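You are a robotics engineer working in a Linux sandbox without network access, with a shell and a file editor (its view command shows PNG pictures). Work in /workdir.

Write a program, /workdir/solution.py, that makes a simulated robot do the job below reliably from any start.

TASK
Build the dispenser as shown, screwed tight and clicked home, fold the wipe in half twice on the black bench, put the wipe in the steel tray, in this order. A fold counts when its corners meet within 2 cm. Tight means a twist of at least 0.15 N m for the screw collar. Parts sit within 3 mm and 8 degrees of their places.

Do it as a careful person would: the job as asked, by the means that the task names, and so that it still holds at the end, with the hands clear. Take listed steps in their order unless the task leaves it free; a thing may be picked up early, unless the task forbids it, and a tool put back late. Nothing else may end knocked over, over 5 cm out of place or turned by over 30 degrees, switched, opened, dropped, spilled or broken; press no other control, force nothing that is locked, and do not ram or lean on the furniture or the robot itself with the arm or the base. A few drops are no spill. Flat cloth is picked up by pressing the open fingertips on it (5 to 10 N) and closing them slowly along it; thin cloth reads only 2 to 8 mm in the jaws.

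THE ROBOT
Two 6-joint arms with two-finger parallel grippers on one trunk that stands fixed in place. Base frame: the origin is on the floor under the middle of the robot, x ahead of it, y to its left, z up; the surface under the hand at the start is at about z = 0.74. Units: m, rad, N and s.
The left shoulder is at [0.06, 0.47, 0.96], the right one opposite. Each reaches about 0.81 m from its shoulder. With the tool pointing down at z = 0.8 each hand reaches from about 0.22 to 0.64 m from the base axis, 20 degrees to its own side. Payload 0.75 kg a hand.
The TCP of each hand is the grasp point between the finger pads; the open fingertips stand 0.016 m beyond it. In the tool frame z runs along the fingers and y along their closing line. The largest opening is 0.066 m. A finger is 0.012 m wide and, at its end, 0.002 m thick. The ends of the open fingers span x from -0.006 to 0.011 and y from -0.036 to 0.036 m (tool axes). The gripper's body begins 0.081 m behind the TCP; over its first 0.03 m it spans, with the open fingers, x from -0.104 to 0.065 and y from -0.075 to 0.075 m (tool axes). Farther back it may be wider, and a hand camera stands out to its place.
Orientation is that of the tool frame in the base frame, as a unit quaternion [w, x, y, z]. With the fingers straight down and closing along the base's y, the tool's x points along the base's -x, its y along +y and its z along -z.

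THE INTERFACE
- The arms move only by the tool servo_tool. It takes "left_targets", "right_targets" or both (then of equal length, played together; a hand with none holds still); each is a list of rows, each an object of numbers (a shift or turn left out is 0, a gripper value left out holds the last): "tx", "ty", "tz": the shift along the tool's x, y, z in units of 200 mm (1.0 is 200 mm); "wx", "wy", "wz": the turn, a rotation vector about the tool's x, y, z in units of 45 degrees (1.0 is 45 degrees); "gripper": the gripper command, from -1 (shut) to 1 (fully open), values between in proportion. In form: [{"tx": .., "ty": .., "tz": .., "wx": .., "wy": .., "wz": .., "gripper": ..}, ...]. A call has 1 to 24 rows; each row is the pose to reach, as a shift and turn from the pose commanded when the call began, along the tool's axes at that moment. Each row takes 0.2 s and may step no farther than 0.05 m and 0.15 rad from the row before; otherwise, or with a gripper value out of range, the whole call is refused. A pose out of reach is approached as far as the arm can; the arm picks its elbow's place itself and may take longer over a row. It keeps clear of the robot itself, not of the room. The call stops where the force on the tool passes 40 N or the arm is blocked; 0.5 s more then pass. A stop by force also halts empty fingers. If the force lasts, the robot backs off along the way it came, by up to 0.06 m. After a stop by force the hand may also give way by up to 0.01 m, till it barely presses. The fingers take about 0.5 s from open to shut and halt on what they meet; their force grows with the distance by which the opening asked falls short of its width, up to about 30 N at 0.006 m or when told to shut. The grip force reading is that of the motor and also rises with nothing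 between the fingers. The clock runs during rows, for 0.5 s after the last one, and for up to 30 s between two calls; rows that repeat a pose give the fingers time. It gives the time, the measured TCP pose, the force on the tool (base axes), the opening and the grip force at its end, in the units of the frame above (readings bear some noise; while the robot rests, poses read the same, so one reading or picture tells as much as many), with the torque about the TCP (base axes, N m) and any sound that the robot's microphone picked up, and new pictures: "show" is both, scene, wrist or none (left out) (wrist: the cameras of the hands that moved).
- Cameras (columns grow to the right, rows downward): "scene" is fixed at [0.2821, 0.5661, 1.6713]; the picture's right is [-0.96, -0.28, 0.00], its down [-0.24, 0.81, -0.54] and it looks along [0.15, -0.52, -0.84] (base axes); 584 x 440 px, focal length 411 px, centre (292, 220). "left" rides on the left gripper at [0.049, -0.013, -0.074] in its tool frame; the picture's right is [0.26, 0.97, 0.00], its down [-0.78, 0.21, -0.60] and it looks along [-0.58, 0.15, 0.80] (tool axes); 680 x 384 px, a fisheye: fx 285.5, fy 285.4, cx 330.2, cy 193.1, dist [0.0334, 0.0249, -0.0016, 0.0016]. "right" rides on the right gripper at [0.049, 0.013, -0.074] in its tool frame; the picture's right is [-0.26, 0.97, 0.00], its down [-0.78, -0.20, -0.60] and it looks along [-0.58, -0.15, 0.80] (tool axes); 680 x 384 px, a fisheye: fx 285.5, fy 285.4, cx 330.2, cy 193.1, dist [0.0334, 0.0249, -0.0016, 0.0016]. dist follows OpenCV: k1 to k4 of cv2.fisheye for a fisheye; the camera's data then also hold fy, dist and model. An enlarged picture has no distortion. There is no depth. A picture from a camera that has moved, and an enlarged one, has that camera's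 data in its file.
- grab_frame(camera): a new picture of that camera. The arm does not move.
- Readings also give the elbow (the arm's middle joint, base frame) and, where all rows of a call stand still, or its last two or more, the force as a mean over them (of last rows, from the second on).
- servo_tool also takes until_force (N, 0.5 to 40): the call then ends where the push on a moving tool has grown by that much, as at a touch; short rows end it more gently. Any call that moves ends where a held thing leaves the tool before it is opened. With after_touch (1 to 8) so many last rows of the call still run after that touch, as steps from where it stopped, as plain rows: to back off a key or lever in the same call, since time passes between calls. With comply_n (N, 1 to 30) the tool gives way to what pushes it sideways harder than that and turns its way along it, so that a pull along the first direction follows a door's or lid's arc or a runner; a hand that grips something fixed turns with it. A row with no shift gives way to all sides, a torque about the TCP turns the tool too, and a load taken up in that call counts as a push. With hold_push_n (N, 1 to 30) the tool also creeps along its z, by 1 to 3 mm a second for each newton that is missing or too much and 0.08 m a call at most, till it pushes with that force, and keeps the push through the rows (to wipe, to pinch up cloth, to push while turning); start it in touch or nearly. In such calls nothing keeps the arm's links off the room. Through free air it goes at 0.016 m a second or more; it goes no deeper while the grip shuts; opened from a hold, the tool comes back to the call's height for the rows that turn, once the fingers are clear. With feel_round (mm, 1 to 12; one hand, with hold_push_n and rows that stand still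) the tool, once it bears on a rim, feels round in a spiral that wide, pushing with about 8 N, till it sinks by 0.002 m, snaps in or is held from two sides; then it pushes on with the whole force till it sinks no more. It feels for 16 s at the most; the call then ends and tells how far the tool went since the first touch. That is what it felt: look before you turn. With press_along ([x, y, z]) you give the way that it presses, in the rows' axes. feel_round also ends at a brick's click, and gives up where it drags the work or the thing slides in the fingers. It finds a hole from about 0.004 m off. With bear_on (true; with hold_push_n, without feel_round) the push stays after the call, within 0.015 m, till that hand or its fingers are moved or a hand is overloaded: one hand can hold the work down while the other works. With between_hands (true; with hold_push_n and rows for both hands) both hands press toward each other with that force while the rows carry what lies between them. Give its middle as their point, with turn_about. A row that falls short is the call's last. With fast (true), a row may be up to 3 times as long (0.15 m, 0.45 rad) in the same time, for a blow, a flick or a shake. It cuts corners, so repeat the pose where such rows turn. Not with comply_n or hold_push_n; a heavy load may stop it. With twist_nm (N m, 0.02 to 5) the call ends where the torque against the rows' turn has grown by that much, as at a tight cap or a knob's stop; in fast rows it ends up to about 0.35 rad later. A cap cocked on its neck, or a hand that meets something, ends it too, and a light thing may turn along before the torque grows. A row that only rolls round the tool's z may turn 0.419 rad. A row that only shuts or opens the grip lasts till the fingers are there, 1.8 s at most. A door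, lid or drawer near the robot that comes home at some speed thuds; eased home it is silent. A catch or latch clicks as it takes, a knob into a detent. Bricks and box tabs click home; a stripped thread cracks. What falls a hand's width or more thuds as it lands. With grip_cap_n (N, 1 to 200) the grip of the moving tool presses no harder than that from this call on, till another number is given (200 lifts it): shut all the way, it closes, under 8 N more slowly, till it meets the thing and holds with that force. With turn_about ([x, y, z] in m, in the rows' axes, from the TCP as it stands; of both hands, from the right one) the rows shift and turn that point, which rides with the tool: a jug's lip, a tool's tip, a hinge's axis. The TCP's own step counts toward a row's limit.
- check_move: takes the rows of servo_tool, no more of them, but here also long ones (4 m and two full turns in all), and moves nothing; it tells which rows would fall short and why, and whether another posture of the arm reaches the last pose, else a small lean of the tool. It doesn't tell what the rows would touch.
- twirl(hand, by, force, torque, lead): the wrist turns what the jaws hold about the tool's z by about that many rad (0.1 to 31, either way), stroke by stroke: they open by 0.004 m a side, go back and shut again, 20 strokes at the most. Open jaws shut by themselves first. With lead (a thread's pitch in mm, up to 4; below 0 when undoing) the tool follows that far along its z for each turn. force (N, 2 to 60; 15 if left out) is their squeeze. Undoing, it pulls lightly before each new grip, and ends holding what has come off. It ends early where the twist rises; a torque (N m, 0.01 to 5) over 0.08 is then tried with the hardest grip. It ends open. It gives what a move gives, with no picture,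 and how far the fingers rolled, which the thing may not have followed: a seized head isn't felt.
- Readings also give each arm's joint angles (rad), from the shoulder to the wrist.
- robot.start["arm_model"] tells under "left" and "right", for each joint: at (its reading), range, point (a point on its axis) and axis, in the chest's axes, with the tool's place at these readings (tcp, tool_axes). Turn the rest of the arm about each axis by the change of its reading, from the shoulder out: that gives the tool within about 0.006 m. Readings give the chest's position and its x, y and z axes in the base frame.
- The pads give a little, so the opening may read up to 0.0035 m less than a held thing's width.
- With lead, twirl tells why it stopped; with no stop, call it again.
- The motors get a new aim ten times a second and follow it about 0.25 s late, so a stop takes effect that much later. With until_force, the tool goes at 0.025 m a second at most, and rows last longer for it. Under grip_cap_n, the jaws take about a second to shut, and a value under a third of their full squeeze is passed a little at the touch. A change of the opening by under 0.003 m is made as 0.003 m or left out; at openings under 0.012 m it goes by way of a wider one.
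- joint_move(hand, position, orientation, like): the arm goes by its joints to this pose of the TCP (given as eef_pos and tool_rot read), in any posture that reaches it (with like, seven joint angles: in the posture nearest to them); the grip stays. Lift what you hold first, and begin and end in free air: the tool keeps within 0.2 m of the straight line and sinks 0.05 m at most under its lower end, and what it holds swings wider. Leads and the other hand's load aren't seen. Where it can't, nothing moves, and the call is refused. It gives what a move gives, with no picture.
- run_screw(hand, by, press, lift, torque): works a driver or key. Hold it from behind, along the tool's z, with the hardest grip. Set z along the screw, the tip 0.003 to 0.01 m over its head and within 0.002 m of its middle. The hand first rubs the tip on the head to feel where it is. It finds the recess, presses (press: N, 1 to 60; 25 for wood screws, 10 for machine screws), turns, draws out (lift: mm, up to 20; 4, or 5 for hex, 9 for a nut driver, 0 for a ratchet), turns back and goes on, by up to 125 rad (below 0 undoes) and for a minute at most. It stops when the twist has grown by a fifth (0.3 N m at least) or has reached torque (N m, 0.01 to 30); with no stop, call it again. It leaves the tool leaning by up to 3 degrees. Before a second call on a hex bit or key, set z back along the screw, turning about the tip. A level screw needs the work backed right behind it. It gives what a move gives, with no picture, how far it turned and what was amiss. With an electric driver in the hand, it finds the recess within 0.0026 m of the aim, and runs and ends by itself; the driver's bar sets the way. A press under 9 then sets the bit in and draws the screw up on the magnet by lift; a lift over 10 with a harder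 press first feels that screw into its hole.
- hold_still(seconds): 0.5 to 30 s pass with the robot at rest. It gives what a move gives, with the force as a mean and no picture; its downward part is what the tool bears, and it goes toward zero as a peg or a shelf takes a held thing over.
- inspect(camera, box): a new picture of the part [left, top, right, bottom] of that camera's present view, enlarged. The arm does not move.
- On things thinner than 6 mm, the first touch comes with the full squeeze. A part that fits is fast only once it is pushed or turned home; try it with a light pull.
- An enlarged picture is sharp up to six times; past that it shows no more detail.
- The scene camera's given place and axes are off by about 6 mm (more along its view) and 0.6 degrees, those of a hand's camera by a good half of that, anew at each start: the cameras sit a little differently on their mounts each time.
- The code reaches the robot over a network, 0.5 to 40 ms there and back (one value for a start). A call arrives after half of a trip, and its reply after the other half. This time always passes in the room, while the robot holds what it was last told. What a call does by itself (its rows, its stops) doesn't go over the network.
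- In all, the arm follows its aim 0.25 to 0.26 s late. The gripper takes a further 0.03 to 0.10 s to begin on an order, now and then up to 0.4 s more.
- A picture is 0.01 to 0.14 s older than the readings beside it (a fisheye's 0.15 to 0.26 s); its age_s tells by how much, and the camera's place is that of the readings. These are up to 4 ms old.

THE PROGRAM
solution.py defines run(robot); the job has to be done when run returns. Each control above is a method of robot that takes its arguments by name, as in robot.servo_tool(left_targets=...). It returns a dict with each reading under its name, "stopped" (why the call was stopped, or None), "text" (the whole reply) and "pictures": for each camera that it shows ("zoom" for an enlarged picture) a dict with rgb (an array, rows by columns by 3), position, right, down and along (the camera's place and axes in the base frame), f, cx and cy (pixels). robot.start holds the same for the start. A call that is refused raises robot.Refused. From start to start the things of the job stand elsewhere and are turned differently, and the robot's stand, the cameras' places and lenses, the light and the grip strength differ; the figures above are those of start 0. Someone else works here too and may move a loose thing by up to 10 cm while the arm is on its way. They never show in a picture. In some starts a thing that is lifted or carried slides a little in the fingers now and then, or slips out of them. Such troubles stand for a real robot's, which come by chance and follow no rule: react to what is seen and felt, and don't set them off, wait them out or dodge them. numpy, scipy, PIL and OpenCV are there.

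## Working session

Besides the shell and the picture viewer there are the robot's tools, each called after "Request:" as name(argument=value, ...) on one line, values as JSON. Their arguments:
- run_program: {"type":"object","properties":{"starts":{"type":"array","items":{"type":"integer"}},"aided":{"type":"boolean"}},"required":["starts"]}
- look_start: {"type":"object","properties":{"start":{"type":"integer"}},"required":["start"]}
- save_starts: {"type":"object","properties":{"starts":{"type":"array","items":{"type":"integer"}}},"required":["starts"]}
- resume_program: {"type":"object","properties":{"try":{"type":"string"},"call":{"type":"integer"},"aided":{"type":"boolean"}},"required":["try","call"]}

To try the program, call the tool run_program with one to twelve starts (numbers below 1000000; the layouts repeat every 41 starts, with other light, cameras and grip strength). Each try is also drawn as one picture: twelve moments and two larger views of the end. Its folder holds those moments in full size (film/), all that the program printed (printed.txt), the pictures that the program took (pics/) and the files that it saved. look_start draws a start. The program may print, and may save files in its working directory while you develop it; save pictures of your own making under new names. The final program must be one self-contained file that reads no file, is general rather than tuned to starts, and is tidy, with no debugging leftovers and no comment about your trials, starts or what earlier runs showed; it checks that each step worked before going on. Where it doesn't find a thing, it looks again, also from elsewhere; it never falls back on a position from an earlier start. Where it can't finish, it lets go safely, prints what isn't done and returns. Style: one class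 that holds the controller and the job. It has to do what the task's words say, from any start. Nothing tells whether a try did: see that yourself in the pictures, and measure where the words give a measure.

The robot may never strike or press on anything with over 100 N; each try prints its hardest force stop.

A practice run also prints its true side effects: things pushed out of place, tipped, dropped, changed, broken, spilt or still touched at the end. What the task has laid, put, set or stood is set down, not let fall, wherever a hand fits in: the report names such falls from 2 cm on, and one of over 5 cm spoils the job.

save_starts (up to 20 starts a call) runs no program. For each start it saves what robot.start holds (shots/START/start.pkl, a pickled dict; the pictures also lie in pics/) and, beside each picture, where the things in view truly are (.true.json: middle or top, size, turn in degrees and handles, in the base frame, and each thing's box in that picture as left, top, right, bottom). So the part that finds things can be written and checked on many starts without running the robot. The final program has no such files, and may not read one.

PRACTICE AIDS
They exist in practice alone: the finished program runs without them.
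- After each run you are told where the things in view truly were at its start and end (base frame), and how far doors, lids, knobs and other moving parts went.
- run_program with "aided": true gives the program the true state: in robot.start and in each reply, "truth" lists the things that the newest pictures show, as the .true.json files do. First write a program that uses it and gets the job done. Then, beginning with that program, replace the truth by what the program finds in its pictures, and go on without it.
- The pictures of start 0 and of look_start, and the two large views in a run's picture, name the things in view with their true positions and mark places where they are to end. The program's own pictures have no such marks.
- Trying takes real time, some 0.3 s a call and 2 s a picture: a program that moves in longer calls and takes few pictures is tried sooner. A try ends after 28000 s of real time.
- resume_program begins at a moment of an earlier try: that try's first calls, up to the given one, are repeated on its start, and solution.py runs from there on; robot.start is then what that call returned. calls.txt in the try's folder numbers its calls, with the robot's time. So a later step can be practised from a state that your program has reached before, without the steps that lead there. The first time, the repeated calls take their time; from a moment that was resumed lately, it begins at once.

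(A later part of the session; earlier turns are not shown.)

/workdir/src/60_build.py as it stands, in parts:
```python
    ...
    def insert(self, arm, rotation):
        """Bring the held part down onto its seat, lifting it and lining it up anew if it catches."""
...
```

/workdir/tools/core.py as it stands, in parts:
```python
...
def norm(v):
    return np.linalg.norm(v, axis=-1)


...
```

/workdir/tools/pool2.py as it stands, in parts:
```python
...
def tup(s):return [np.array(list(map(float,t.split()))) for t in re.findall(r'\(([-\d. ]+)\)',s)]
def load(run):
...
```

View /workdir/tmp/m.jpg

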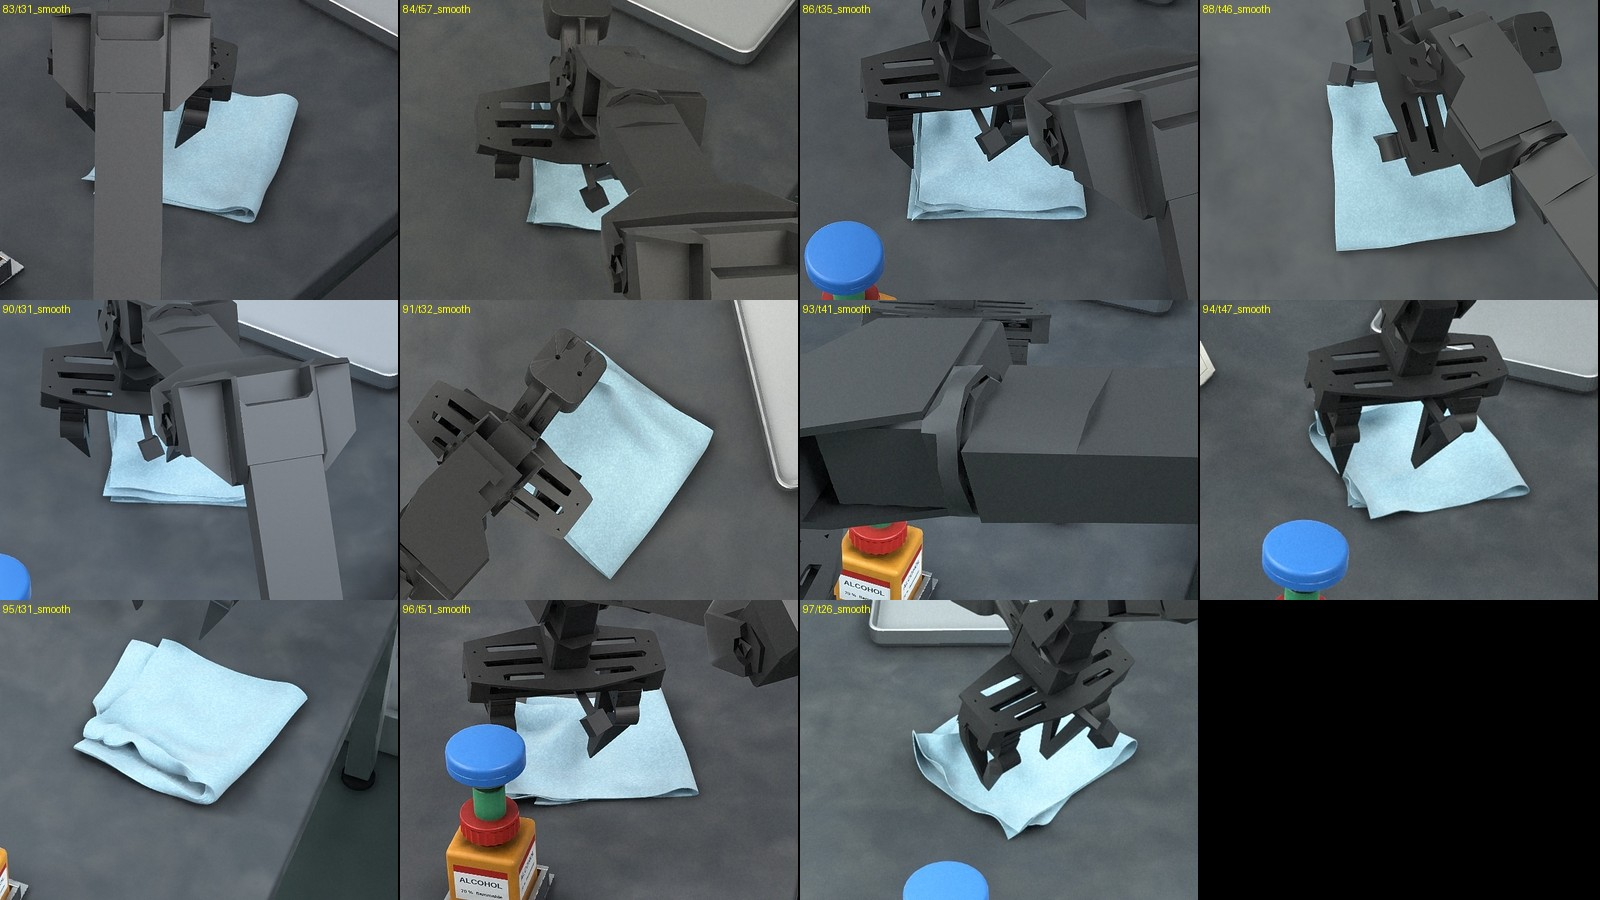

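```bash
cd /workdir; cp src/70_wipe.py tmp/70_wipe_039.py; cp src/30_vision.py tmp/30_vision_039.py; cp src/06_parts.py tmp/06_parts_039.py
python - <<'E'
import pickle,glob,json
for f in sorted(glob.glob('runs/039_*/pics/000_scene.json')+glob.glob('runs/037_*/pics/000_scene.json')):
    p=json.load(open(f));print(f[5:17],p['position'],p['f'],p.get('dist'),p.get('fy'))
E
cat tools/ed.py; cat tools/build.py; sed -n 1,40p tools/pool2.py
```

```text
037_start41/ [0.3435, 0.7916, 1.4311] 449.8 None None
037_start42/ [-0.8489, 1.3879, 2.1558] 604.4 None None
037_start44/ [-0.2691, 1.1844, 2.0758] 604.4 None None
037_start46/ [0.1953, 0.918, 1.4172] 553.4 None None
037_start49/ [0.1302, 0.9024, 1.4114] 581.0 None None
037_start50/ [0.0742, -0.4127, 1.7229] 472.4 None None
037_start52/ [0.0996, 1.0394, 1.6585] 604.4 None None
037_start53/ [0.0274, 0.1556, 2.2204] 604.4 None None
037_start55/ [0.1807, 0.6323, 1.6339] 450.1 None None
037_start57/ [0.2545, 0.6495, 1.7442] 373.9 None None
037_start58/ [-0.1385, 1.2603, 1.9445] 604.4 None None
037_start60/ [-0.1652, 0.8923, 1.7026] 604.4 None None
039_start83/ [-0.4994, 1.0305, 1.992] 604.4 None None
039_start84/ [0.0973, 0.6774, 1.6516] 501.5 None None
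039_start86/ [0.1343, 0.7287, 1.6373] 419.9 None None
039_start88/ [0.3365, -0.144, 1.8947] 484.0 None None
039_start90/ [-0.0768, 0.9604, 1.8251] 604.4 None None
039_start91/ [0.2278, 0.0517, 1.8925] 499.9 None None
039_start93/ [0.1561, 0.7598, 1.4553] 521.7 None None
039_start94/ [0.2167, 0.9209, 1.4479] 516.6 None None
039_start95/ [0.1583, 0.8322, 1.8823] 574.8 None None
039_start96/ [0.2108, 0.8103, 1.4189] 474.6 None None
039_start97/ [0.4042, 0.8487, 1.5221] 437.2 None None
039_start99/ [-0.1201, 1.409, 1.7356] 604.4 None None
def sub(f,a,b):
    f='/workdir/'+f;s=open(f).read();assert s.count(a)==1,(f,a,s.count(a));open(f,'w').write(s.replace(a,b))
def method(f,name,text):
    """replace a whole method (or delete it if text is empty)"""
    import re
    f='/workdir/'+f;s=open(f).read()
    m=re.search(r'(    @staticmethod\n)?    def %s\(.*?(?=\n    def |\n    @|\n    # -----|\Z)'%name,s,re.S);assert m,name
    t=text.strip('\n')
    open(f,'w').write(s[:m.start()]+t+'\n'+s[m.end():] if t else s[:m.start()-1]+s[m.end():])
import sys,glob,re
s=''.join(open(f).read() for f in sorted(glob.glob('/workdir/src/*.py')))
open('/workdir/tools/core.py','w').write(s)
if len(sys.argv)==1:
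    s=''.join(l for l in s.splitlines(True) if not l.rstrip().endswith('# dev'))
    s=re.sub(r'\n\n\n+(    )',r'\n\n\1',s)
for d in sys.argv[1:]: s+='\n\n'+open(f'/workdir/dev/{d}.py').read()
open('/workdir/solution.py','w').write(s)
compile(s,'solution.py','exec')
import re,sys,glob,pickle,numpy as np
np.set_printoptions(precision=1,suppress=True,linewidth=220)
def tup(s):return [np.array(list(map(float,t.split()))) for t in re.findall(r'\(([-\d. ]+)\)',s)]
def load(run):
    out=[]
    for d in sorted(glob.glob(f'/workdir/runs/{run}_start*'),key=lambda d:int(d.split('start')[1])):
        L=open(d+'/log.txt').read().split('\n');ph=0;R={'id':run+'/'+d.split('start')[1],1:dict(p=[],seen=[],at=[],st={},w=[]),2:dict(p=[],seen=[],at=[],st={},w=[]),3:dict(p=[],seen=[],at=[],st={},w=[]),9:dict(p=[],seen=[],at=[],st={},w=[])}
        for l in L:
            w=l.split(' ',2)[-1]
            if w.startswith('PLAN'):ph=int(w.split()[1])
            if not ph:continue
            r=R[ph]
            if w.startswith('SEEN'):
                t=tup(w);n=int(w.split('#')[1]);r['seen'].append(dict(miss=t[0],truth=t[1:],n=n,blunt=float(w.split('blunt')[1].split()[0])))
            if w.startswith('stance '):
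                s=r['seen'].pop();C=pickle.load(open(d+'/t%02d.pkl'%s['n'],'rb'))['corner'];b=C[:,0]+C[:,1]
                yaw=float(w.split('yaw')[1].split()[0]);rel=(yaw-np.degrees(np.arctan2(b[1],b[0]))+90)%360-90
                flip=rel>90;sk=(rel-180*flip)*np.sign(np.linalg.det(C))
                r['p'].append(dict(arm=w.split()[1][0],skew=sk,flip=flip,lean=float(w.split('lean')[1].split()[0]),seen=s,C=C))
            if w.startswith('touch') and r['p'] and not r['at']:
                v=np.array(list(map(float,re.findall(r'\[([^\]]+)\]',w)[1].split())));r['p'][-1]['err']=v@r['p'][-1]['C'][:3,:3]
            if w.startswith('WIDTHS'):r['w'].append([float(x)*1000 for x in w.split()[1:]])
            if w.startswith('AT'):r['at'].append(tup(w))
            if w.startswith('STACK'):r['st'].setdefault(w.split()[2],[]).append(np.array(tup(w)))
        out.append(R)
    return out
if __name__=='__main__':
  for run in sys.argv[2:]:
    for R in load(run):
        r=R[int(sys.argv[1])]
        if not r['p'] or 'laid' not in r['st']:continue
        s=' '.join('%s%s sk%+3.0f ln%+.1f'%(p['arm'],'f' if p['flip'] else ' ',p['skew'],p['lean']) for p in r['p'][:2])+' w '+str(np.round(sum(r['w'],[]),1))
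        if sys.argv[1]=='1':print('%-7s'%R['id'],s,'n',len(r['seen'])//2,*[x['truth'][0][:2] for x in r['seen'][:2] if x['truth']],'->',*[x[1] for x in r['st']['laid'][:2]])
        elif 'smooth' in r['st']:
            S=r['st']['smooth'][0];tip=r['at'][0][0]
            print('%-7s'%R['id'],s,'B-tip',(S[0]-tip)[:2],'I-tip',(S[0]+S[2]-tip)[:2],'O-tip',(S[0]+S[3]-tip)[:2],'A',S[1][:2])
```

```bash
cd /workdir; python tmp/reg.py 037 038 039; python tools/pool2.py 2 037 038 039; python tools/pool2.py 1 037 038 039 | cut -c1-150
```

```text
x [2] [34.15, 0.92] se [1.98, 0.23] sd 9.8
x [2, 3] [34.5, 0.89, -0.03] se [2.34, 0.25, 0.1] sd 9.9
x [2, 3, 4] [32.36, 0.97, 0.01, 0.23] se [2.84, 0.25, 0.11, 0.18] sd 9.8
41:0 44:-2 46:-11 49:13 50:6 52:12 57:0 58:0 60:16 2:-13 4:-2 5:2 7:4 9:0 10:0 12:-1 15:-11 18:10 47:-15 83:-7 84:-6 86:-8 88:0 90:7 91:-4 93:6 94:0 95:-20 96:12 97:11
x [2, 3, 5] [33.94, 0.94, -0.02, 0.16] se [2.32, 0.24, 0.1, 0.11] sd 9.7
x [2, 3, 4, 6] [32.58, 0.89, -0.02, 0.29, 1.36] se [2.7, 0.24, 0.1, 0.17, 0.71] sd 9.4
x [2, 3, 4, 7] [30.83, 1.08, 0.09, 0.22, 7.43] se [2.56, 0.23, 0.1, 0.16, 2.56] sd 8.7
x [2, 3, 4, 8] [31.37, 1.08, 0.03, 0.31, 0.22] se [2.96, 0.27, 0.11, 0.19, 0.2] sd 9.8
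y [3] [24.77, 0.86] se [1.14, 0.06] sd 5.8
41:0 44:0 46:4 49:-7 50:0 52:-3 57:-6 58:7 60:5 2:-1 4:0 5:0 7:0 9:-2 10:10 12:-9 15:-4 18:4 47:-10 83:0 84:3 86:-3 88:12 90:0 91:-10 93:1 94:6 95:5 96:-4 97:1
y [3, 2] [25.94, 0.82, -0.23] se [1.31, 0.06, 0.14] sd 5.6
y [3, 5] [24.97, 0.85, -0.09] se [1.12, 0.05, 0.06] sd 5.6
y [3, 7] [24.73, 0.86, 0.33] se [1.19, 0.06, 1.7] sd 5.9
[37.7 31.7  3.8  8.2  6.4  1.9 -0.   0.1 -0.4 -7.2 -6.1  8.3] [11.9 17.2  7.9 19.  10.7 16.6  2.5  0.6 10.  11.8  7.8  4.4]
037/41  l  sk+11 ln+0.5 r  sk +0 ln+0.7 w [2.5 1.9] B-tip [-38. -29.] I-tip [-36. -20.] O-tip [-28. -36.] A [ 1. -3.]
037/44  l  sk -0 ln+0.6 r  sk +0 ln+0.6 w [1.9 1.6 2.2] B-tip [-45.   6.] I-tip [-27. -27.] O-tip [-15. -35.] A [ 6. -7.]
037/46  l  sk +0 ln+0.6 r  sk -0 ln+0.7 w [2.2 1.6 3.2] B-tip [-34. -15.] I-tip [-22. -34.] O-tip [-20. -32.] A [ 1. -6.]
037/49  l  sk -0 ln+0.6 r  sk +0 ln+0.8 w [3.  1.5 3.6] B-tip [-24. -18.] I-tip [-32. -20.] O-tip [-32. -27.] A [ -2. -10.]
037/50  l  sk +0 ln+0.6 r  sk -0 ln+0.6 w [3.2 2.5] B-tip [-18. -21.] I-tip [-24. -28.] O-tip [-20. -28.] A [ -1. -14.]
037/52  r  sk -0 ln+0.7 l  sk-11 ln+0.5 w [2.2 2.1] B-tip [-36. -36.] I-tip [-52. -33.] O-tip [-35. -25.] A [ 10. -10.]
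037/53  r  sk +0 ln+0.6 l  sk -0 ln+0.6 w [2.  7.9] B-tip [-24.  -7.] I-tip [-38. -38.] O-tip [79. 90.] A [41. -6.]
037/55  lf sk+11 ln+0.6 r  sk -0 ln+0.7 w [2.4 2.1] B-tip [-18. -26.] I-tip [-37. -37.] O-tip [-41. -31.] A [-6. -4.]
037/57  l  sk+11 ln+0.6 r  sk +0 ln+0.7 w [2.2 2.2] B-tip [-35.  -3.] I-tip [-46. -19.] O-tip [-27.  -2.] A [  2. -23.]
037/58  l  sk +0 ln+0.6 r  sk -0 ln+0.8 w [3.  3.4] B-tip [-31. -21.] I-tip [-27. -35.] O-tip [-24. -31.] A [  9. -17.]
037/60  l  sk +0 ln+0.6 r  sk -0 ln+0.6 w [2.4 2. ] B-tip [-25. -21.] I-tip [-40. -32.] O-tip [-37. -27.] A [ 1. -7.]
038/2   l  sk +0 ln+0.6 r  sk -0 ln+0.6 w [1.9 1.8] B-tip [-50. -13.] I-tip [-34. -13.] O-tip [-28. -19.] A [ 2. -7.]
038/4   l  sk +0 ln+0.5 r  sk -0 ln+0.8 w [2.2 2. ] B-tip [-39. -25.] I-tip [-35. -25.] O-tip [-31. -23.] A [ 2. -2.]
038/5   l  sk -0 ln+0.6 r  sk +0 ln+0.6 w [2.8 2. ] B-tip [-35. -18.] I-tip [-36. -21.] O-tip [-31. -28.] A [ 0. -7.]
038/7   l  sk +0 ln+0.6 r  sk -0 ln+0.6 w [3.  2.7] B-tip [-36. -19.] I-tip [-27. -24.] O-tip [-26. -31.] A [1. 0.]
038/8   r  sk +0 ln+0.6 l  sk -0 ln+0.5 w [1.5 2.2 1.5 8.7 1.9] B-tip [-54. -33.] I-tip [-24. -31.] O-tip [-24. -22.] A [-2. 36.]
038/9   l  sk +0 ln+0.6 r  sk -0 ln+0.6 w [1.9 2.7] B-tip [-10.   8.] I-tip [-26. -20.] O-tip [-24. -25.] A [-23. -15.]
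038/10  l  sk -0 ln+0.6 r  sk +0 ln+0.7 w [2.9 2.4] B-tip [-45. -24.] I-tip [-39. -39.] O-tip [-36. -35.] A [-1. -5.]
038/12  r  sk -0 ln+0.7 l  sk +0 ln+0.6 w [1.9 8.6] B-tip [-47. -38.] I-tip [-41. -23.] O-tip [-21. -24.] A [8. 6.]
038/14  lf sk +0 ln+0.5 r  sk -0 ln+0.7 w [1.8 2.1] B-tip [-29. -28.] I-tip [-16. -13.] O-tip [-30. -15.] A [-19.  21.]
038/15  l  sk -0 ln+0.6 r  sk +0 ln+0.6 w [3.1 1.9] B-tip [-49. -26.] I-tip [-38. -26.] O-tip [-36. -24.] A [ 0. -9.]
038/18  l  sk +0 ln+0.6 r  sk -0 ln+0.8 w [2.3 2.3] B-tip [-57. -20.] I-tip [-51. -28.] O-tip [-52. -37.] A [ 4. -2.]
038/47  r  sk +0 ln+0.7 lf sk -0 ln+0.7 w [1.8 2.9] B-tip [-27.   0.] I-tip [-43.  15.] O-tip [-15.  -2.] A [8. 8.]
039/83  l  sk +0 ln+0.6 r  sk -0 ln+0.6 w [2.1 1.9] B-tip [-35. -27.] I-tip [-53. -34.] O-tip [-47. -26.] A [ -7. -13.]
039/84  l  sk +0 ln+0.6 r  sk -0 ln+0.6 w [3.6 2.4] B-tip [-29. -20.] I-tip [-26. -25.] O-tip [-24. -27.] A [-1. -1.]
039/86  l  sk -0 ln+0.6 r  sk +0 ln+0.8 w [2.3 1.7] B-tip [-51. -24.] I-tip [-43. -25.] O-tip [-39. -21.] A [ 3. -5.]
039/88  l  sk -0 ln+0.8 r  sk +0 ln+0.8 w [2.1 1.5] B-tip [-43. -14.] I-tip [-35. -22.] O-tip [-38. -26.] A [ 2. -1.]
039/90  l  sk +0 ln+0.6 r  sk -0 ln+0.8 w [2.3 1.9] B-tip [-25. -30.] I-tip [-32. -30.] O-tip [-26. -23.] A [12.  1.]
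039/91  l  sk +0 ln+0.6 r  sk -0 ln+0.6 w [2.  1.8] B-tip [-26. -25.] I-tip [-22. -15.] O-tip [-21. -16.] A [ 3. -4.]
039/93  l  sk +0 ln+0.5 r  sk -0 ln+0.8 w [3.  2.3] B-tip [-40. -13.] I-tip [-47. -20.] O-tip [-41. -23.] A [  1. -10.]
039/94  l  sk -0 ln+0.6 r  sk +0 ln+0.7 w [1.8 2.3] B-tip [-24.  -9.] I-tip [-24. -14.] O-tip [-20. -36.] A [-3.  3.]
039/95  r  sk +0 ln+0.7 lf sk -0 ln+0.6 w [0.  2.5 1.5 2.1] B-tip [-31. -20.] I-tip [-53. -22.] O-tip [-27. -32.] A [16. -4.]
039/96  l  sk -0 ln+0.6 r  sk +0 ln+0.8 w [2.7 2.2] B-tip [-26. -18.] I-tip [-58. -22.] O-tip [-54. -17.] A [-4. -9.]
039/97  l  sk +0 ln+0.6 r  sk -0 ln+0.6 w [2.8 2. ] B-tip [-22. -31.] I-tip [-38. -31.] O-tip [-32. -38.] A [  5. -12.]
037/41  l  sk +0 ln-0.1 r  sk -0 ln-0.1 w [2.2 1.6] n 2 [ 1. 14.] [  3. -13.] -> [4. 4. 4.] [ 7. 11.  1.]
037/44  l  sk -0 ln-0.1 r  sk -0 ln-0.1 w [2.2 1.9] n 2 [-2. 15.] [  1. -14.] -> [-5. 11.  6.] [14.  7.  1.]
037/46  l  sk +0 ln-0.1 r  sk +0 ln-0.1 w [1.8 1.6] n 2 [ 8. 16.] [  8. -16.] -> [3. 7. 1.] [13.  4.  1.]
037/49  l  sk-11 ln-0.4 r  sk-11 ln-0.3 w [2.4 2.1] n 4 [64. 25.] [5. 3.] -> [18.  3.  1.] [21. 17.  0.]
037/50  l  sk -0 ln-0.1 r  sk +0 ln-0.1 w [2.2 2. ] n 4 [70. 31.] [13. -2.] -> [-8.  5.  0.] [-3.  5.  0.]
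037/52  l  sk -0 ln+0.1 r  sk -0 ln-0.1 w [1.9 2.1] n 2 [14.  9.] [29. -7.] -> [-1.  4.  0.] [2. 7. 1.]
037/53  l  sk +0 ln-0.1 r  sk-11 ln-0.3 w [0.9 2.6 1.5] n 5 [-7. 29.] [87. -8.] -> [ 1. 52. 10.] [-7.  6.  0.]
037/55  l  sk -0 ln+0.1 r  sk +0 ln-0.1 w [2.1 1.8] n 2 [9. 6.] [ 4. -5.] -> [-7.  0. 11.] [ 8. 11.  1.]
037/57  l  sk -0 ln-0.1 r  sk -0 ln-0.1 w [2.2 1.5] n 3 [66. 20.] [15.  2.] -> [-1.  4. 11.] [-21.  13.   0.]
037/58  l  sk -0 ln-0.1 r  sk -0 ln-0.1 w [2.1 1.5] n 2 [13.  5.] [12. -5.] -> [-3. 15. 13.] [2. 2. 1.]
037/60  l  sk -0 ln+0.0 r  sk +0 ln-0.1 w [2. 2.] n 2 [6. 9.] [-15.  -7.] -> [-3.  7.  5.] [4. 6. 1.]
038/2   l  sk -0 ln-0.1 r  sk -0 ln-0.1 w [1.9 2. ] n 2 [ 1. 24.] [  2. -22.] -> [-4.  9.  7.] [11.  2.  1.]
038/4   l  sk -0 ln-0.1 r  sk -0 ln-0.1 w [2.5 2. ] n 2 [ 2. 15.] [ -5. -14.] -> [1. 6. 8.] [11. 15.  1.]
038/5   l  sk -0 ln-0.1 r  sk -0 ln-0.1 w [1.7 2.2] n 2 [-16.  25.] [ -6. -25.] -> [3. 9. 3.] [16.  1.  2.]
038/7   l  sk +0 ln-0.1 r  sk -0 ln-0.1 w [1.9 1.9] n 2 [ 0. 19.] [  0. -18.] -> [8. 2. 4.] [ 9.  9. 11.]
038/8   l  sk -0 ln-0.1 r  sk -6 ln-0.3 w [1.9 1.9] n 4 [-24.  24.] [ 46. -17.] -> [43.  6.  1.] [-48.  25.  18.]
038/9   l  sk -0 ln-0.1 r  sk +0 ln-0.1 w [1.5 1.9] n 2 [30. 14.] [-7.  0.] -> [-12. -18.   7.] [19. 13.  1.]
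038/10  l  sk -0 ln-0.1 r  sk -0 ln-0.1 w [2.2 2.2] n 2 [18. 16.] [ 22. -15.] -> [2. 3. 4.] [3. 4. 1.]
038/12  l  sk -0 ln-0.1 r  sk +0 ln-0.1 w [1.8 1.7] n 2 [4. 6.] [40. -3.] -> [12.  9.  1.] [8. 9. 0.]
038/14  l  sk +0 ln+0.1 r  sk +0 ln-0.1 w [2.1 2.1] n 5 [33. 17.] [-1. -4.] -> [-11. -11.   7.] [-6. 24.  8.]
038/15  l  sk -0 ln-0.1 r  sk -0 ln-0.1 w [1.9 1.9] n 2 [9. 5.] [ 0. -5.] -> [1. 9. 2.] [4. 6. 1.]
038/18  l  sk -0 ln-0.1 r  sk +0 ln-0.1 w [1.7 1.7] n 2 [-25.  12.] [-32. -11.] -> [6. 7. 8.] [14.  3.  1.]
038/47  l  sk +0 ln+0.5 rf sk -0 ln+0.1 w [1.9 1.6] n 2 [5. 0.] [-14.   1.] -> [6. 1. 3.] [12.  8.  1.]
039/83  l  sk +0 ln-0.1 r  sk +0 ln-0.1 w [1.8 0.  1.6] n 2 [24. 14.] [ 23. -14.] -> [-11.  15.   3.] [-6. 11.  0.]
039/84  l  sk +0 ln-0.1 r  sk +0 ln-0.1 w [2.4 2.1] n 2 [12.  5.] [-6. -3.] -> [1. 2. 5.] [ 8. 10.  1.]
039/86  l  sk -0 ln-0.1 r  sk -0 ln-0.1 w [2.3 1.7] n 2 [-2. 14.] [  4. -13.] -> [3. 6. 1.] [10. 11.  1.]
039/88  l  sk +0 ln+0.5 r  sk -0 ln-0.1 w [1.4 1.8] n 2 [ 53. -34.] [ 5. 41.] -> [-6. 10.  8.] [12. 12.  2.]
039/90  l  sk -6 ln-0.2 r  sk -0 ln-0.2 w [1.9 1.5] n 2 [37. -7.] [16.  9.] -> [10.  2.  1.] [-4.  7.  0.]
039/91  l  sk -0 ln-0.1 r  sk +0 ln-0.1 w [1.8 2. ] n 2 [16. 12.] [  7. -11.] -> [1. 4. 4.] [11.  7.  1.]
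039/93  l  sk -0 ln+0.0 r  sk -0 ln-0.1 w [1.5 1.5] n 2 [5. 8.] [-10.  -7.] -> [0. 4. 5.] [7. 2. 1.]
039/94  l  sk -6 ln-0.2 r  sk -0 ln-0.1 w [2.3 2.1] n 2 [16. 13.] [  5. -12.] -> [5. 2. 4.] [12. 18.  1.]
039/95  l  sk -0 ln+0.2 rf sk -0 ln+0.1 w [2.7 1.5] n 2 [  5. -10.] [-13.  13.] -> [11.  5. 19.] [ 8. 13.  1.]
039/96  l  sk +0 ln+0.1 r  sk +0 ln-0.1 w [2.  1.5] n 2 [-16.  26.] [ 13. -24.] -> [-7. 10. 14.] [4. 6. 4.]
039/97  l  sk +0 ln-0.1 r  sk -0 ln-0.1 w [2.4 2. ] n 2 [5. 3.] [-1. -1.] -> [-1. 14. 14.] [5. 2. 6.]
```

```bash
cd /workdir; cat > tmp/ls.py <<'E'
import sys;sys.path.insert(0,'tools')
from pool2 import *
rows=[]
for run in sys.argv[1:]:
  for R in load(run):
    r=R[2]
    if 'smooth' not in r['st'] or R['id'] in('037/53','038/8'):continue
    a,b=r['st']['laid'][0],r['st']['smooth'][0];at=r['at'][0];tip=at[0];c=np.array(at[1:]);c=c[np.argsort(c[:,2])]
    f=lambda S:(S[2]+S[3]-S[1])/2
    print('%-7s'%R['id'],'down top-tip',c[-2:].mean(0)-tip if len(c)>1 else '', 'bot-tip',(c[0]-tip)[:2] if len(c)>2 else '      ','laid',f(a),'smooth',f(b),'Bmove',(b[0]-a[0])[:2])
    rows.append([*f(a),*f(b)])
A=np.array(rows);print(A.mean(0),A.std(0),np.corrcoef(A.T))
E
python tmp/ls.py 037 038 039
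```

```text
037/41  down top-tip [5.5 3.  9. ] bot-tip [-42. -26.] laid [16.   7.  23.5] smooth [ 5.5  2.5 11.5] Bmove [ 5. -6.]
037/44  down top-tip [1.5 0.  7.5] bot-tip [-52.  13.] laid [ 59.  -23.5  20.5] smooth [ 21.  -33.5   3.5] Bmove [ 7. -7.]
037/46  down top-tip [ 2.5  0.5 13.5] bot-tip [-43.  -7.] laid [18.  -8.5 22.5] smooth [ 12.5 -15.    3.5] Bmove [ 9. -8.]
037/49  down top-tip [-8.5 -7.5 14.5] bot-tip [-29. -27.] laid [ 2.  3. 23.] smooth [-7.  -0.5  9.5] Bmove [5. 0.]
037/50  down top-tip [ 1.  -1.5 19. ] bot-tip [-20. -21.] laid [ 4.5  6.  21.5] smooth [-3.5  0.   9.5] Bmove [ 6. -5.]
037/52  down top-tip [-2.5 -6.5 21. ] bot-tip [-41. -28.] laid [-2.5 12.  25.5] smooth [-12.5  12.   13. ] Bmove [ 5. -5.]
037/55  down top-tip [ 0.   4.5 18.5] bot-tip [-26. -19.] laid [-12.   -3.   16.5] smooth [-18.   -6.   12.5] Bmove [ 8. -7.]
037/57  down top-tip [ -5.5 -11.    8. ] bot-tip [-31. -14.] laid [13.5  3.  13. ] smooth [-2.5  4.  12. ] Bmove [-1.  0.]
037/58  down top-tip [ -6.5 -13.    7.5] bot-tip [-31. -19.] laid [ 3.   1.  13.5] smooth [ 1.  -3.5  5.5] Bmove [0. 0.]
037/60  down top-tip [10.5  4.  16. ] bot-tip [-26. -26.] laid [-4.5 -2.  23.5] smooth [-14.   -5.    9.5] Bmove [ 4. -4.]
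038/2   down top-tip [ 2.  -2.5  8. ] bot-tip [-56.  -3.] laid [37.  1. 23.] smooth [18.   0.5  7. ] Bmove [ 7. -6.]
038/4   down top-tip [ 0.5  3.  14. ] bot-tip [-44. -23.] laid [16.5 11.5 27. ] smooth [ 5.  2. 13.] Bmove [ 5. -2.]
038/5   down top-tip [-0.5  1.  13. ] bot-tip [-36. -14.] laid [11.5  0.5 20. ] smooth [ 1.5 -3.   7.5] Bmove [ 1. -1.]
038/7   down top-tip [ 1.   1.5 11.5] bot-tip [-41. -16.] laid [15.5 -2.5 17. ] smooth [ 9.  -8.5  5. ] Bmove [ 4. -1.]
038/9   down top-tip [0.5 1.5 6.5] bot-tip [-13.  14.] laid [  7.  -16.5  21. ] smooth [ -3.5 -23.    6. ] Bmove [ 6. -4.]
038/10  down top-tip [ 0.5 -3.5 22. ] bot-tip [-49. -20.] laid [21.   3.5 31. ] smooth [  8.  -10.5   2.5] Bmove [ 5. -2.]
038/12  down top-tip [ 8.   0.5 13.5] bot-tip [-52. -36.] laid [25.5 21.5 34. ] smooth [12.  11.5 21. ] Bmove [ 9. -2.]
038/14  down top-tip [-24.5   0.    4.5] bot-tip [-29. -26.] laid [18.5  7.5 13. ] smooth [15.5  3.5 -2. ] Bmove [ 1. -2.]
038/15  down top-tip [ 3.5 -1.  12.5] bot-tip [-53. -23.] laid [24.   7.5 26. ] smooth [12.   5.5 11.5] Bmove [ 4. -3.]
038/18  down top-tip [ 2.5  0.  13.5] bot-tip [-60. -15.] laid [48.5 -1.5 18. ] smooth [  3.5 -11.5   6.5] Bmove [ 3. -6.]
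038/47  down top-tip [-19.5   7.    0. ] bot-tip [-26.   0.] laid [-6.5  1.5  4. ] smooth [-6.   2.5  3. ] Bmove [-1.  0.]
039/83  down top-tip [11.  -4.  12.5] bot-tip [-38. -26.] laid [29. 12. 22.] smooth [-11.5   3.5   8. ] Bmove [ 3. -1.]
039/84  down top-tip [-2.5 -5.  18. ] bot-tip [-32. -15.] laid [ 6. -3. 13.] smooth [ 4.5 -5.5  6. ] Bmove [ 3. -5.]
039/86  down top-tip [ 6.5 -0.5 12.5] bot-tip [-54. -18.] laid [24.5  6.  25. ] smooth [ 8.5  3.5 15.5] Bmove [ 3. -1.]
039/88  down top-tip [ 2.5  0.  11. ] bot-tip [-43. -20.] laid [18.  1. 27.] smooth [ 5.5 -9.5 10. ] Bmove [2. 4.]
039/90  down top-tip [ 5.5  0.5 17.5] bot-tip [  2. -17.] laid [-8.5  3.5 26.5] smooth [-10.    3.    7.5] Bmove [-1. -4.]
039/91  down top-tip [ 0.5 -0.5  9. ] bot-tip [-31. -24.] laid [ 8.5 14.  19.5] smooth [ 3.  11.5  9. ] Bmove [ 7. -6.]
039/93  down top-tip [ 5.5  2.5 18. ] bot-tip [-46. -12.] laid [-3.5 -2.  13.5] smooth [-4.5 -3.5 11.5] Bmove [ 6. -1.]
039/94  down top-tip [-1.5  1.   9. ] bot-tip [-27.  -6.] laid [ 10. -17.  14.] smooth [  3.5 -17.5   9.5] Bmove [ 5. -7.]
039/95  down top-tip [-1. -4.  8.] bot-tip [-29. -18.] laid [-10.5  -2.    5. ] smooth [-17.  -5.   3.] Bmove [-1. -4.]
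039/96  down top-tip [11.  -1.5  9. ] bot-tip [-29. -17.] laid [14.  11.5 18.5] smooth [-28.    3.   10.5] Bmove [ 3. -3.]
039/97  down top-tip [-7.5 -4.5 13.5] bot-tip [-24. -27.] laid [-12.5   7.   12.5] smooth [-15.5   2.5  -1.5] Bmove [ 3. -4.]
[12.2  1.9 19.8 -0.1 -2.8  8.1] [16.5  9.1  6.7 11.4  9.7  4.7] [[ 1.  -0.1  0.4  0.7 -0.3  0.1]
 [-0.1  1.   0.3 -0.2  0.9  0.4]
 [ 0.4  0.3  1.   0.3  0.1  0.5]
 [ 0.7 -0.2  0.3  1.  -0.3 -0.1]
 [-0.3  0.9  0.1 -0.3  1.   0.4]
 [ 0.1  0.4  0.5 -0.1  0.4  1. ]]
```

```bash
cd /workdir; cat > tmp/oi.py <<'E'
import sys;sys.path.insert(0,'tools')
from pool2 import *
np.set_printoptions(precision=0)
g=lambda v:'('+' '.join('%3d'%round(x) for x in v)+')'
for run in sys.argv[1:]:
  for R in load(run):
    r=R[2]
    if 'smooth' not in r['st']:continue
    d='runs/%s_start%s/'%tuple(R['id'].split('/'));L=open(d+'log.txt').read()
    W=lambda txt,tag:[np.array(tup(l.split(')) ')[0]+')')) for l in txt.split('\n') if 'WIPE '+tag in l]
    pre,post=L.split('PLAN 2')[0],L.split('PLAN 2')[-1]
    w1=W(pre,'down')[-1];laid1=W(pre,'laid')[-1];f=W(pre,'found')[-1];dn=W(post,'down')[0];la=W(post,'laid')[0];sm=W(post,'smooth')[0]
    C=r['p'][0]['C'];near=np.argsort(np.linalg.norm(f[:,:2]-C[:2,3]*1000,axis=1))[:2];O,I=near[np.argsort(w1[near,2])]
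    Cs=[p['C'] for p in R[1]['p'][:2]];w0=W(pre.split('PLAN 1')[0],'found')[-1];held=[int(np.argmin(np.linalg.norm(w0[:,:2]-c[:2,3]*1000,axis=1))) for c in Cs]
    M=C[:3,:3];F=M*[-1,1,1]
    l=[list(map(int,m)) for m in re.findall(r'bend (\d+) (\d+) yaw (-?\d+) (-?\d+) (-?\d+)',[l for l in post.split('\n') if 'stances lay' in l][0])]
    print('%-7s'%R['id'],r['p'][0]['arm'],held,'I',I,'az %4d'%np.degrees(np.arctan2(M[1,0],M[0,0])),'slides',pre.split('PLAN 1')[-1].count('PLAN 9'),'O-I:',g((laid1[O]-laid1[I])@M),g((f[O]-f[I])@M),g((dn[O]-dn[I])@F),g((la[O]-la[I])@F),g((sm[O]-sm[I])@F),'w',r['w'][0][0],l[2][:2])
E
python tmp/oi.py 037 038 039
```

```text
037/41  l [0, 1] I 1 az   46 slides 0 O-I: (-11  -7  -1) (-11  -7  -1) (  5   1   8) (  3 -13   1) (  8 -16  -5) w 2.5 [72, 70]
037/44  l [0, 1] I 1 az   44 slides 0 O-I: ( -7 -14  -1) ( -7 -14  -1) ( -3  -4  11) ( 38  -4   3) ( 11  -9 -10) w 1.9 [69, 71]
037/46  l [0, 1] I 1 az   44 slides 0 O-I: ( -4 -13  -1) ( -4 -13  -1) ( -7  -4   9) (  0   3  -2) (  3   1   1) w 2.2 [72, 68]
037/49  l [0, 1] I 1 az   29 slides 0 O-I: (-17 -21   0) (-17 -21   0) ( -4  -5  21) ( -5 -11   2) ( -1  -8  -1) w 3.0 [69, 70]
037/50  l [0, 1] I 1 az   42 slides 0 O-I: ( -6   3   0) ( -6   3   0) (  0   5   0) ( 10   7  10) (  4  -1  -1) w 3.2 [74, 65]
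037/52  r [0, 1] I 0 az  -27 slides 0 O-I: ( -4   1   0) ( -4   1   0) ( -3   5  -4) ( 25   7  -5) ( 17   8   0) w 2.2 [80, 45]
037/53  r [3, 2] I 2 az   43 slides 1 O-I: ( -4   8   0) (  0   4   0) ( 83  80 -16) (112 116  -8) (123 122   5) w 2.0 [35, 93]
037/55  l [0, 1] I 1 az   45 slides 0 O-I: (-11  -9  -1) (-11  -9  -1) ( -2   4   5) (  2   7  -1) ( -5   6  -3) w 2.4 [23, 83]
037/57  l [0, 1] I 1 az   40 slides 0 O-I: (-12  21   0) (-12  21   0) ( -5  -3 -15) ( 23  16 -11) ( 19  17   4) w 2.2 [63, 74]
037/58  l [0, 1] I 1 az   30 slides 0 O-I: ( -2  -2  -1) ( -2  -2  -1) (  3   7  23) (  4   2   9) (  3   4   8) w 3.0 [46, 90]
037/60  l [0, 1] I 1 az   40 slides 0 O-I: ( -6  -4  -1) ( -6  -4  -1) (  9  -6   6) (  8   1   1) (  4   5   7) w 2.4 [69, 68]
038/2   l [0, 1] I 1 az   43 slides 0 O-I: ( -2 -11  -1) ( -2 -11  -1) ( -2  -5   8) ( -4  -9  -9) (  7  -6 -10) w 1.9 [82, 52]
038/4   l [0, 1] I 1 az   26 slides 0 O-I: (-15 -11  -1) (-15 -11  -1) ( -1   2  16) (  0   3  -1) (  4   3   5) w 2.2 [80, 65]
038/5   l [0, 1] I 1 az   29 slides 1 O-I: ( -2 -16  -2) (  0 -16  -2) ( -5  -7   6) (  5  -6  -1) (  5  -7  -3) w 2.8 [70, 70]
038/7   l [0, 1] I 1 az   29 slides 1 O-I: ( -9  -8 -11) ( -9  -8 -11) (  0  -7  13) (  0  -6   2) (  1  -8   2) w 3.0 [70, 70]
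038/8   r [3, 2] I 2 az   26 slides 1 O-I: (-23  49 -18) (-26  16 -11) (  0  -4   3) ( -1   7  -1) (  0   9   4) w 1.5 [53, 76]
038/9   l [0, 1] I 1 az   42 slides 0 O-I: (-10 -20  -1) (-10 -20  -1) ( -3  -4  11) ( -2  -5   1) (  2  -6  -2) w 1.9 [75, 64]
038/10  l [0, 1] I 1 az   31 slides 0 O-I: ( -4  -3  -1) ( -4  -3  -1) ( -4   0   0) ( -4  20   0) (  3   4   3) w 2.9 [75, 64]
038/12  r [3, 2] I 2 az   46 slides 2 O-I: (-10  -7   0) ( -9  -9  -1) (  4   7  -1) ( 12   1  -9) ( 20   1 -11) w 1.9 [47, 82]
038/14  l [0, 1] I 1 az   42 slides 0 O-I: (-24   5  -8) (-24   5  -8) ( 14  16  40) ( -9   3  20) (-14  -2   1) w 1.8 [26, 97]
038/15  l [0, 1] I 1 az   28 slides 0 O-I: ( -6  -4  -1) ( -6  -4  -1) ( -1  -4   7) (  0   1   1) (  2   1   1) w 3.1 [92, 49]
038/18  l [0, 1] I 1 az   28 slides 1 O-I: ( -3 -14  -1) ( -3 -13  -1) (  0  -6   9) ( 76  10   9) ( -2  -9  -2) w 2.3 [68, 72]
038/47  r [0, 1] I 0 az   -9 slides 1 O-I: ( -3  -5  -3) ( -1  -5  -3) ( 44 -13  14) ( 27 -17   5) ( 28 -17   3) w 1.8 [58, 66]
039/83  l [0, 1] I 1 az   30 slides 0 O-I: (-11   6   0) (-11   6   0) (  4   0   5) ( 83  25  14) (  5   9  -4) w 2.1 [101, 56]
039/84  l [0, 1] I 1 az   39 slides 0 O-I: (-10  -8  -1) (-10  -8  -1) ( -9  -7   4) (  5  -2   4) (  2  -1   0) w 3.6 [60, 75]
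039/86  l [0, 1] I 1 az   30 slides 0 O-I: (-11 -10  -1) (-11 -10  -1) (  5  -4  15) (  1  -3  -5) (  4   5  -1) w 2.3 [90, 52]
039/88  l [0, 1] I 1 az   15 slides 4 O-I: (-15   6  -2) (-11 -11  -1) (  1 -14  10) ( -9  -1   9) ( -3  -4   3) w 2.1 [22, 83]
039/90  l [0, 1] I 1 az   26 slides 0 O-I: ( -7   4   0) ( -7   4   0) ( -3   3  -3) ( 14  21  34) (  6   7   2) w 2.3 [72, 68]
039/91  l [0, 1] I 1 az   43 slides 1 O-I: ( -6 -11  -1) ( -7 -10  -1) ( -5  -5   8) (  1  -4  -1) (  1  -1  -1) w 2.0 [72, 67]
039/93  l [0, 1] I 1 az   20 slides 4 O-I: (  0  -8  -1) ( -2  -7  -1) (  2   3   2) (  6  -1   0) (  6  -3   0) w 3.0 [83, 67]
039/94  l [0, 1] I 1 az   44 slides 2 O-I: (-17 -12  -1) (-18 -12  -1) (  4   2  16) ( -2 -25 -12) (  2 -22  -5) w 1.8 [70, 70]
039/95  r [0, 1] I 0 az   -7 slides 1 O-I: ( -8 -10 -19) ( -4 -12 -19) (  8  10  -4) ( 39   0  11) ( 26  -9   7) w 0.0 [64, 67]
039/96  l [0, 1] I 1 az   32 slides 1 O-I: ( -7  -2  -4) ( -6  -4  -2) ( -4   1   6) ( 82  10   5) (  4   5   1) w 2.7 [117, 49]
039/97  l [0, 1] I 1 az   44 slides 0 O-I: ( -2  -5  -6) ( -2  -5  -6) ( 15   8  19) (  9  -5  23) (  6  -7   8) w 2.8 [74, 66]
```

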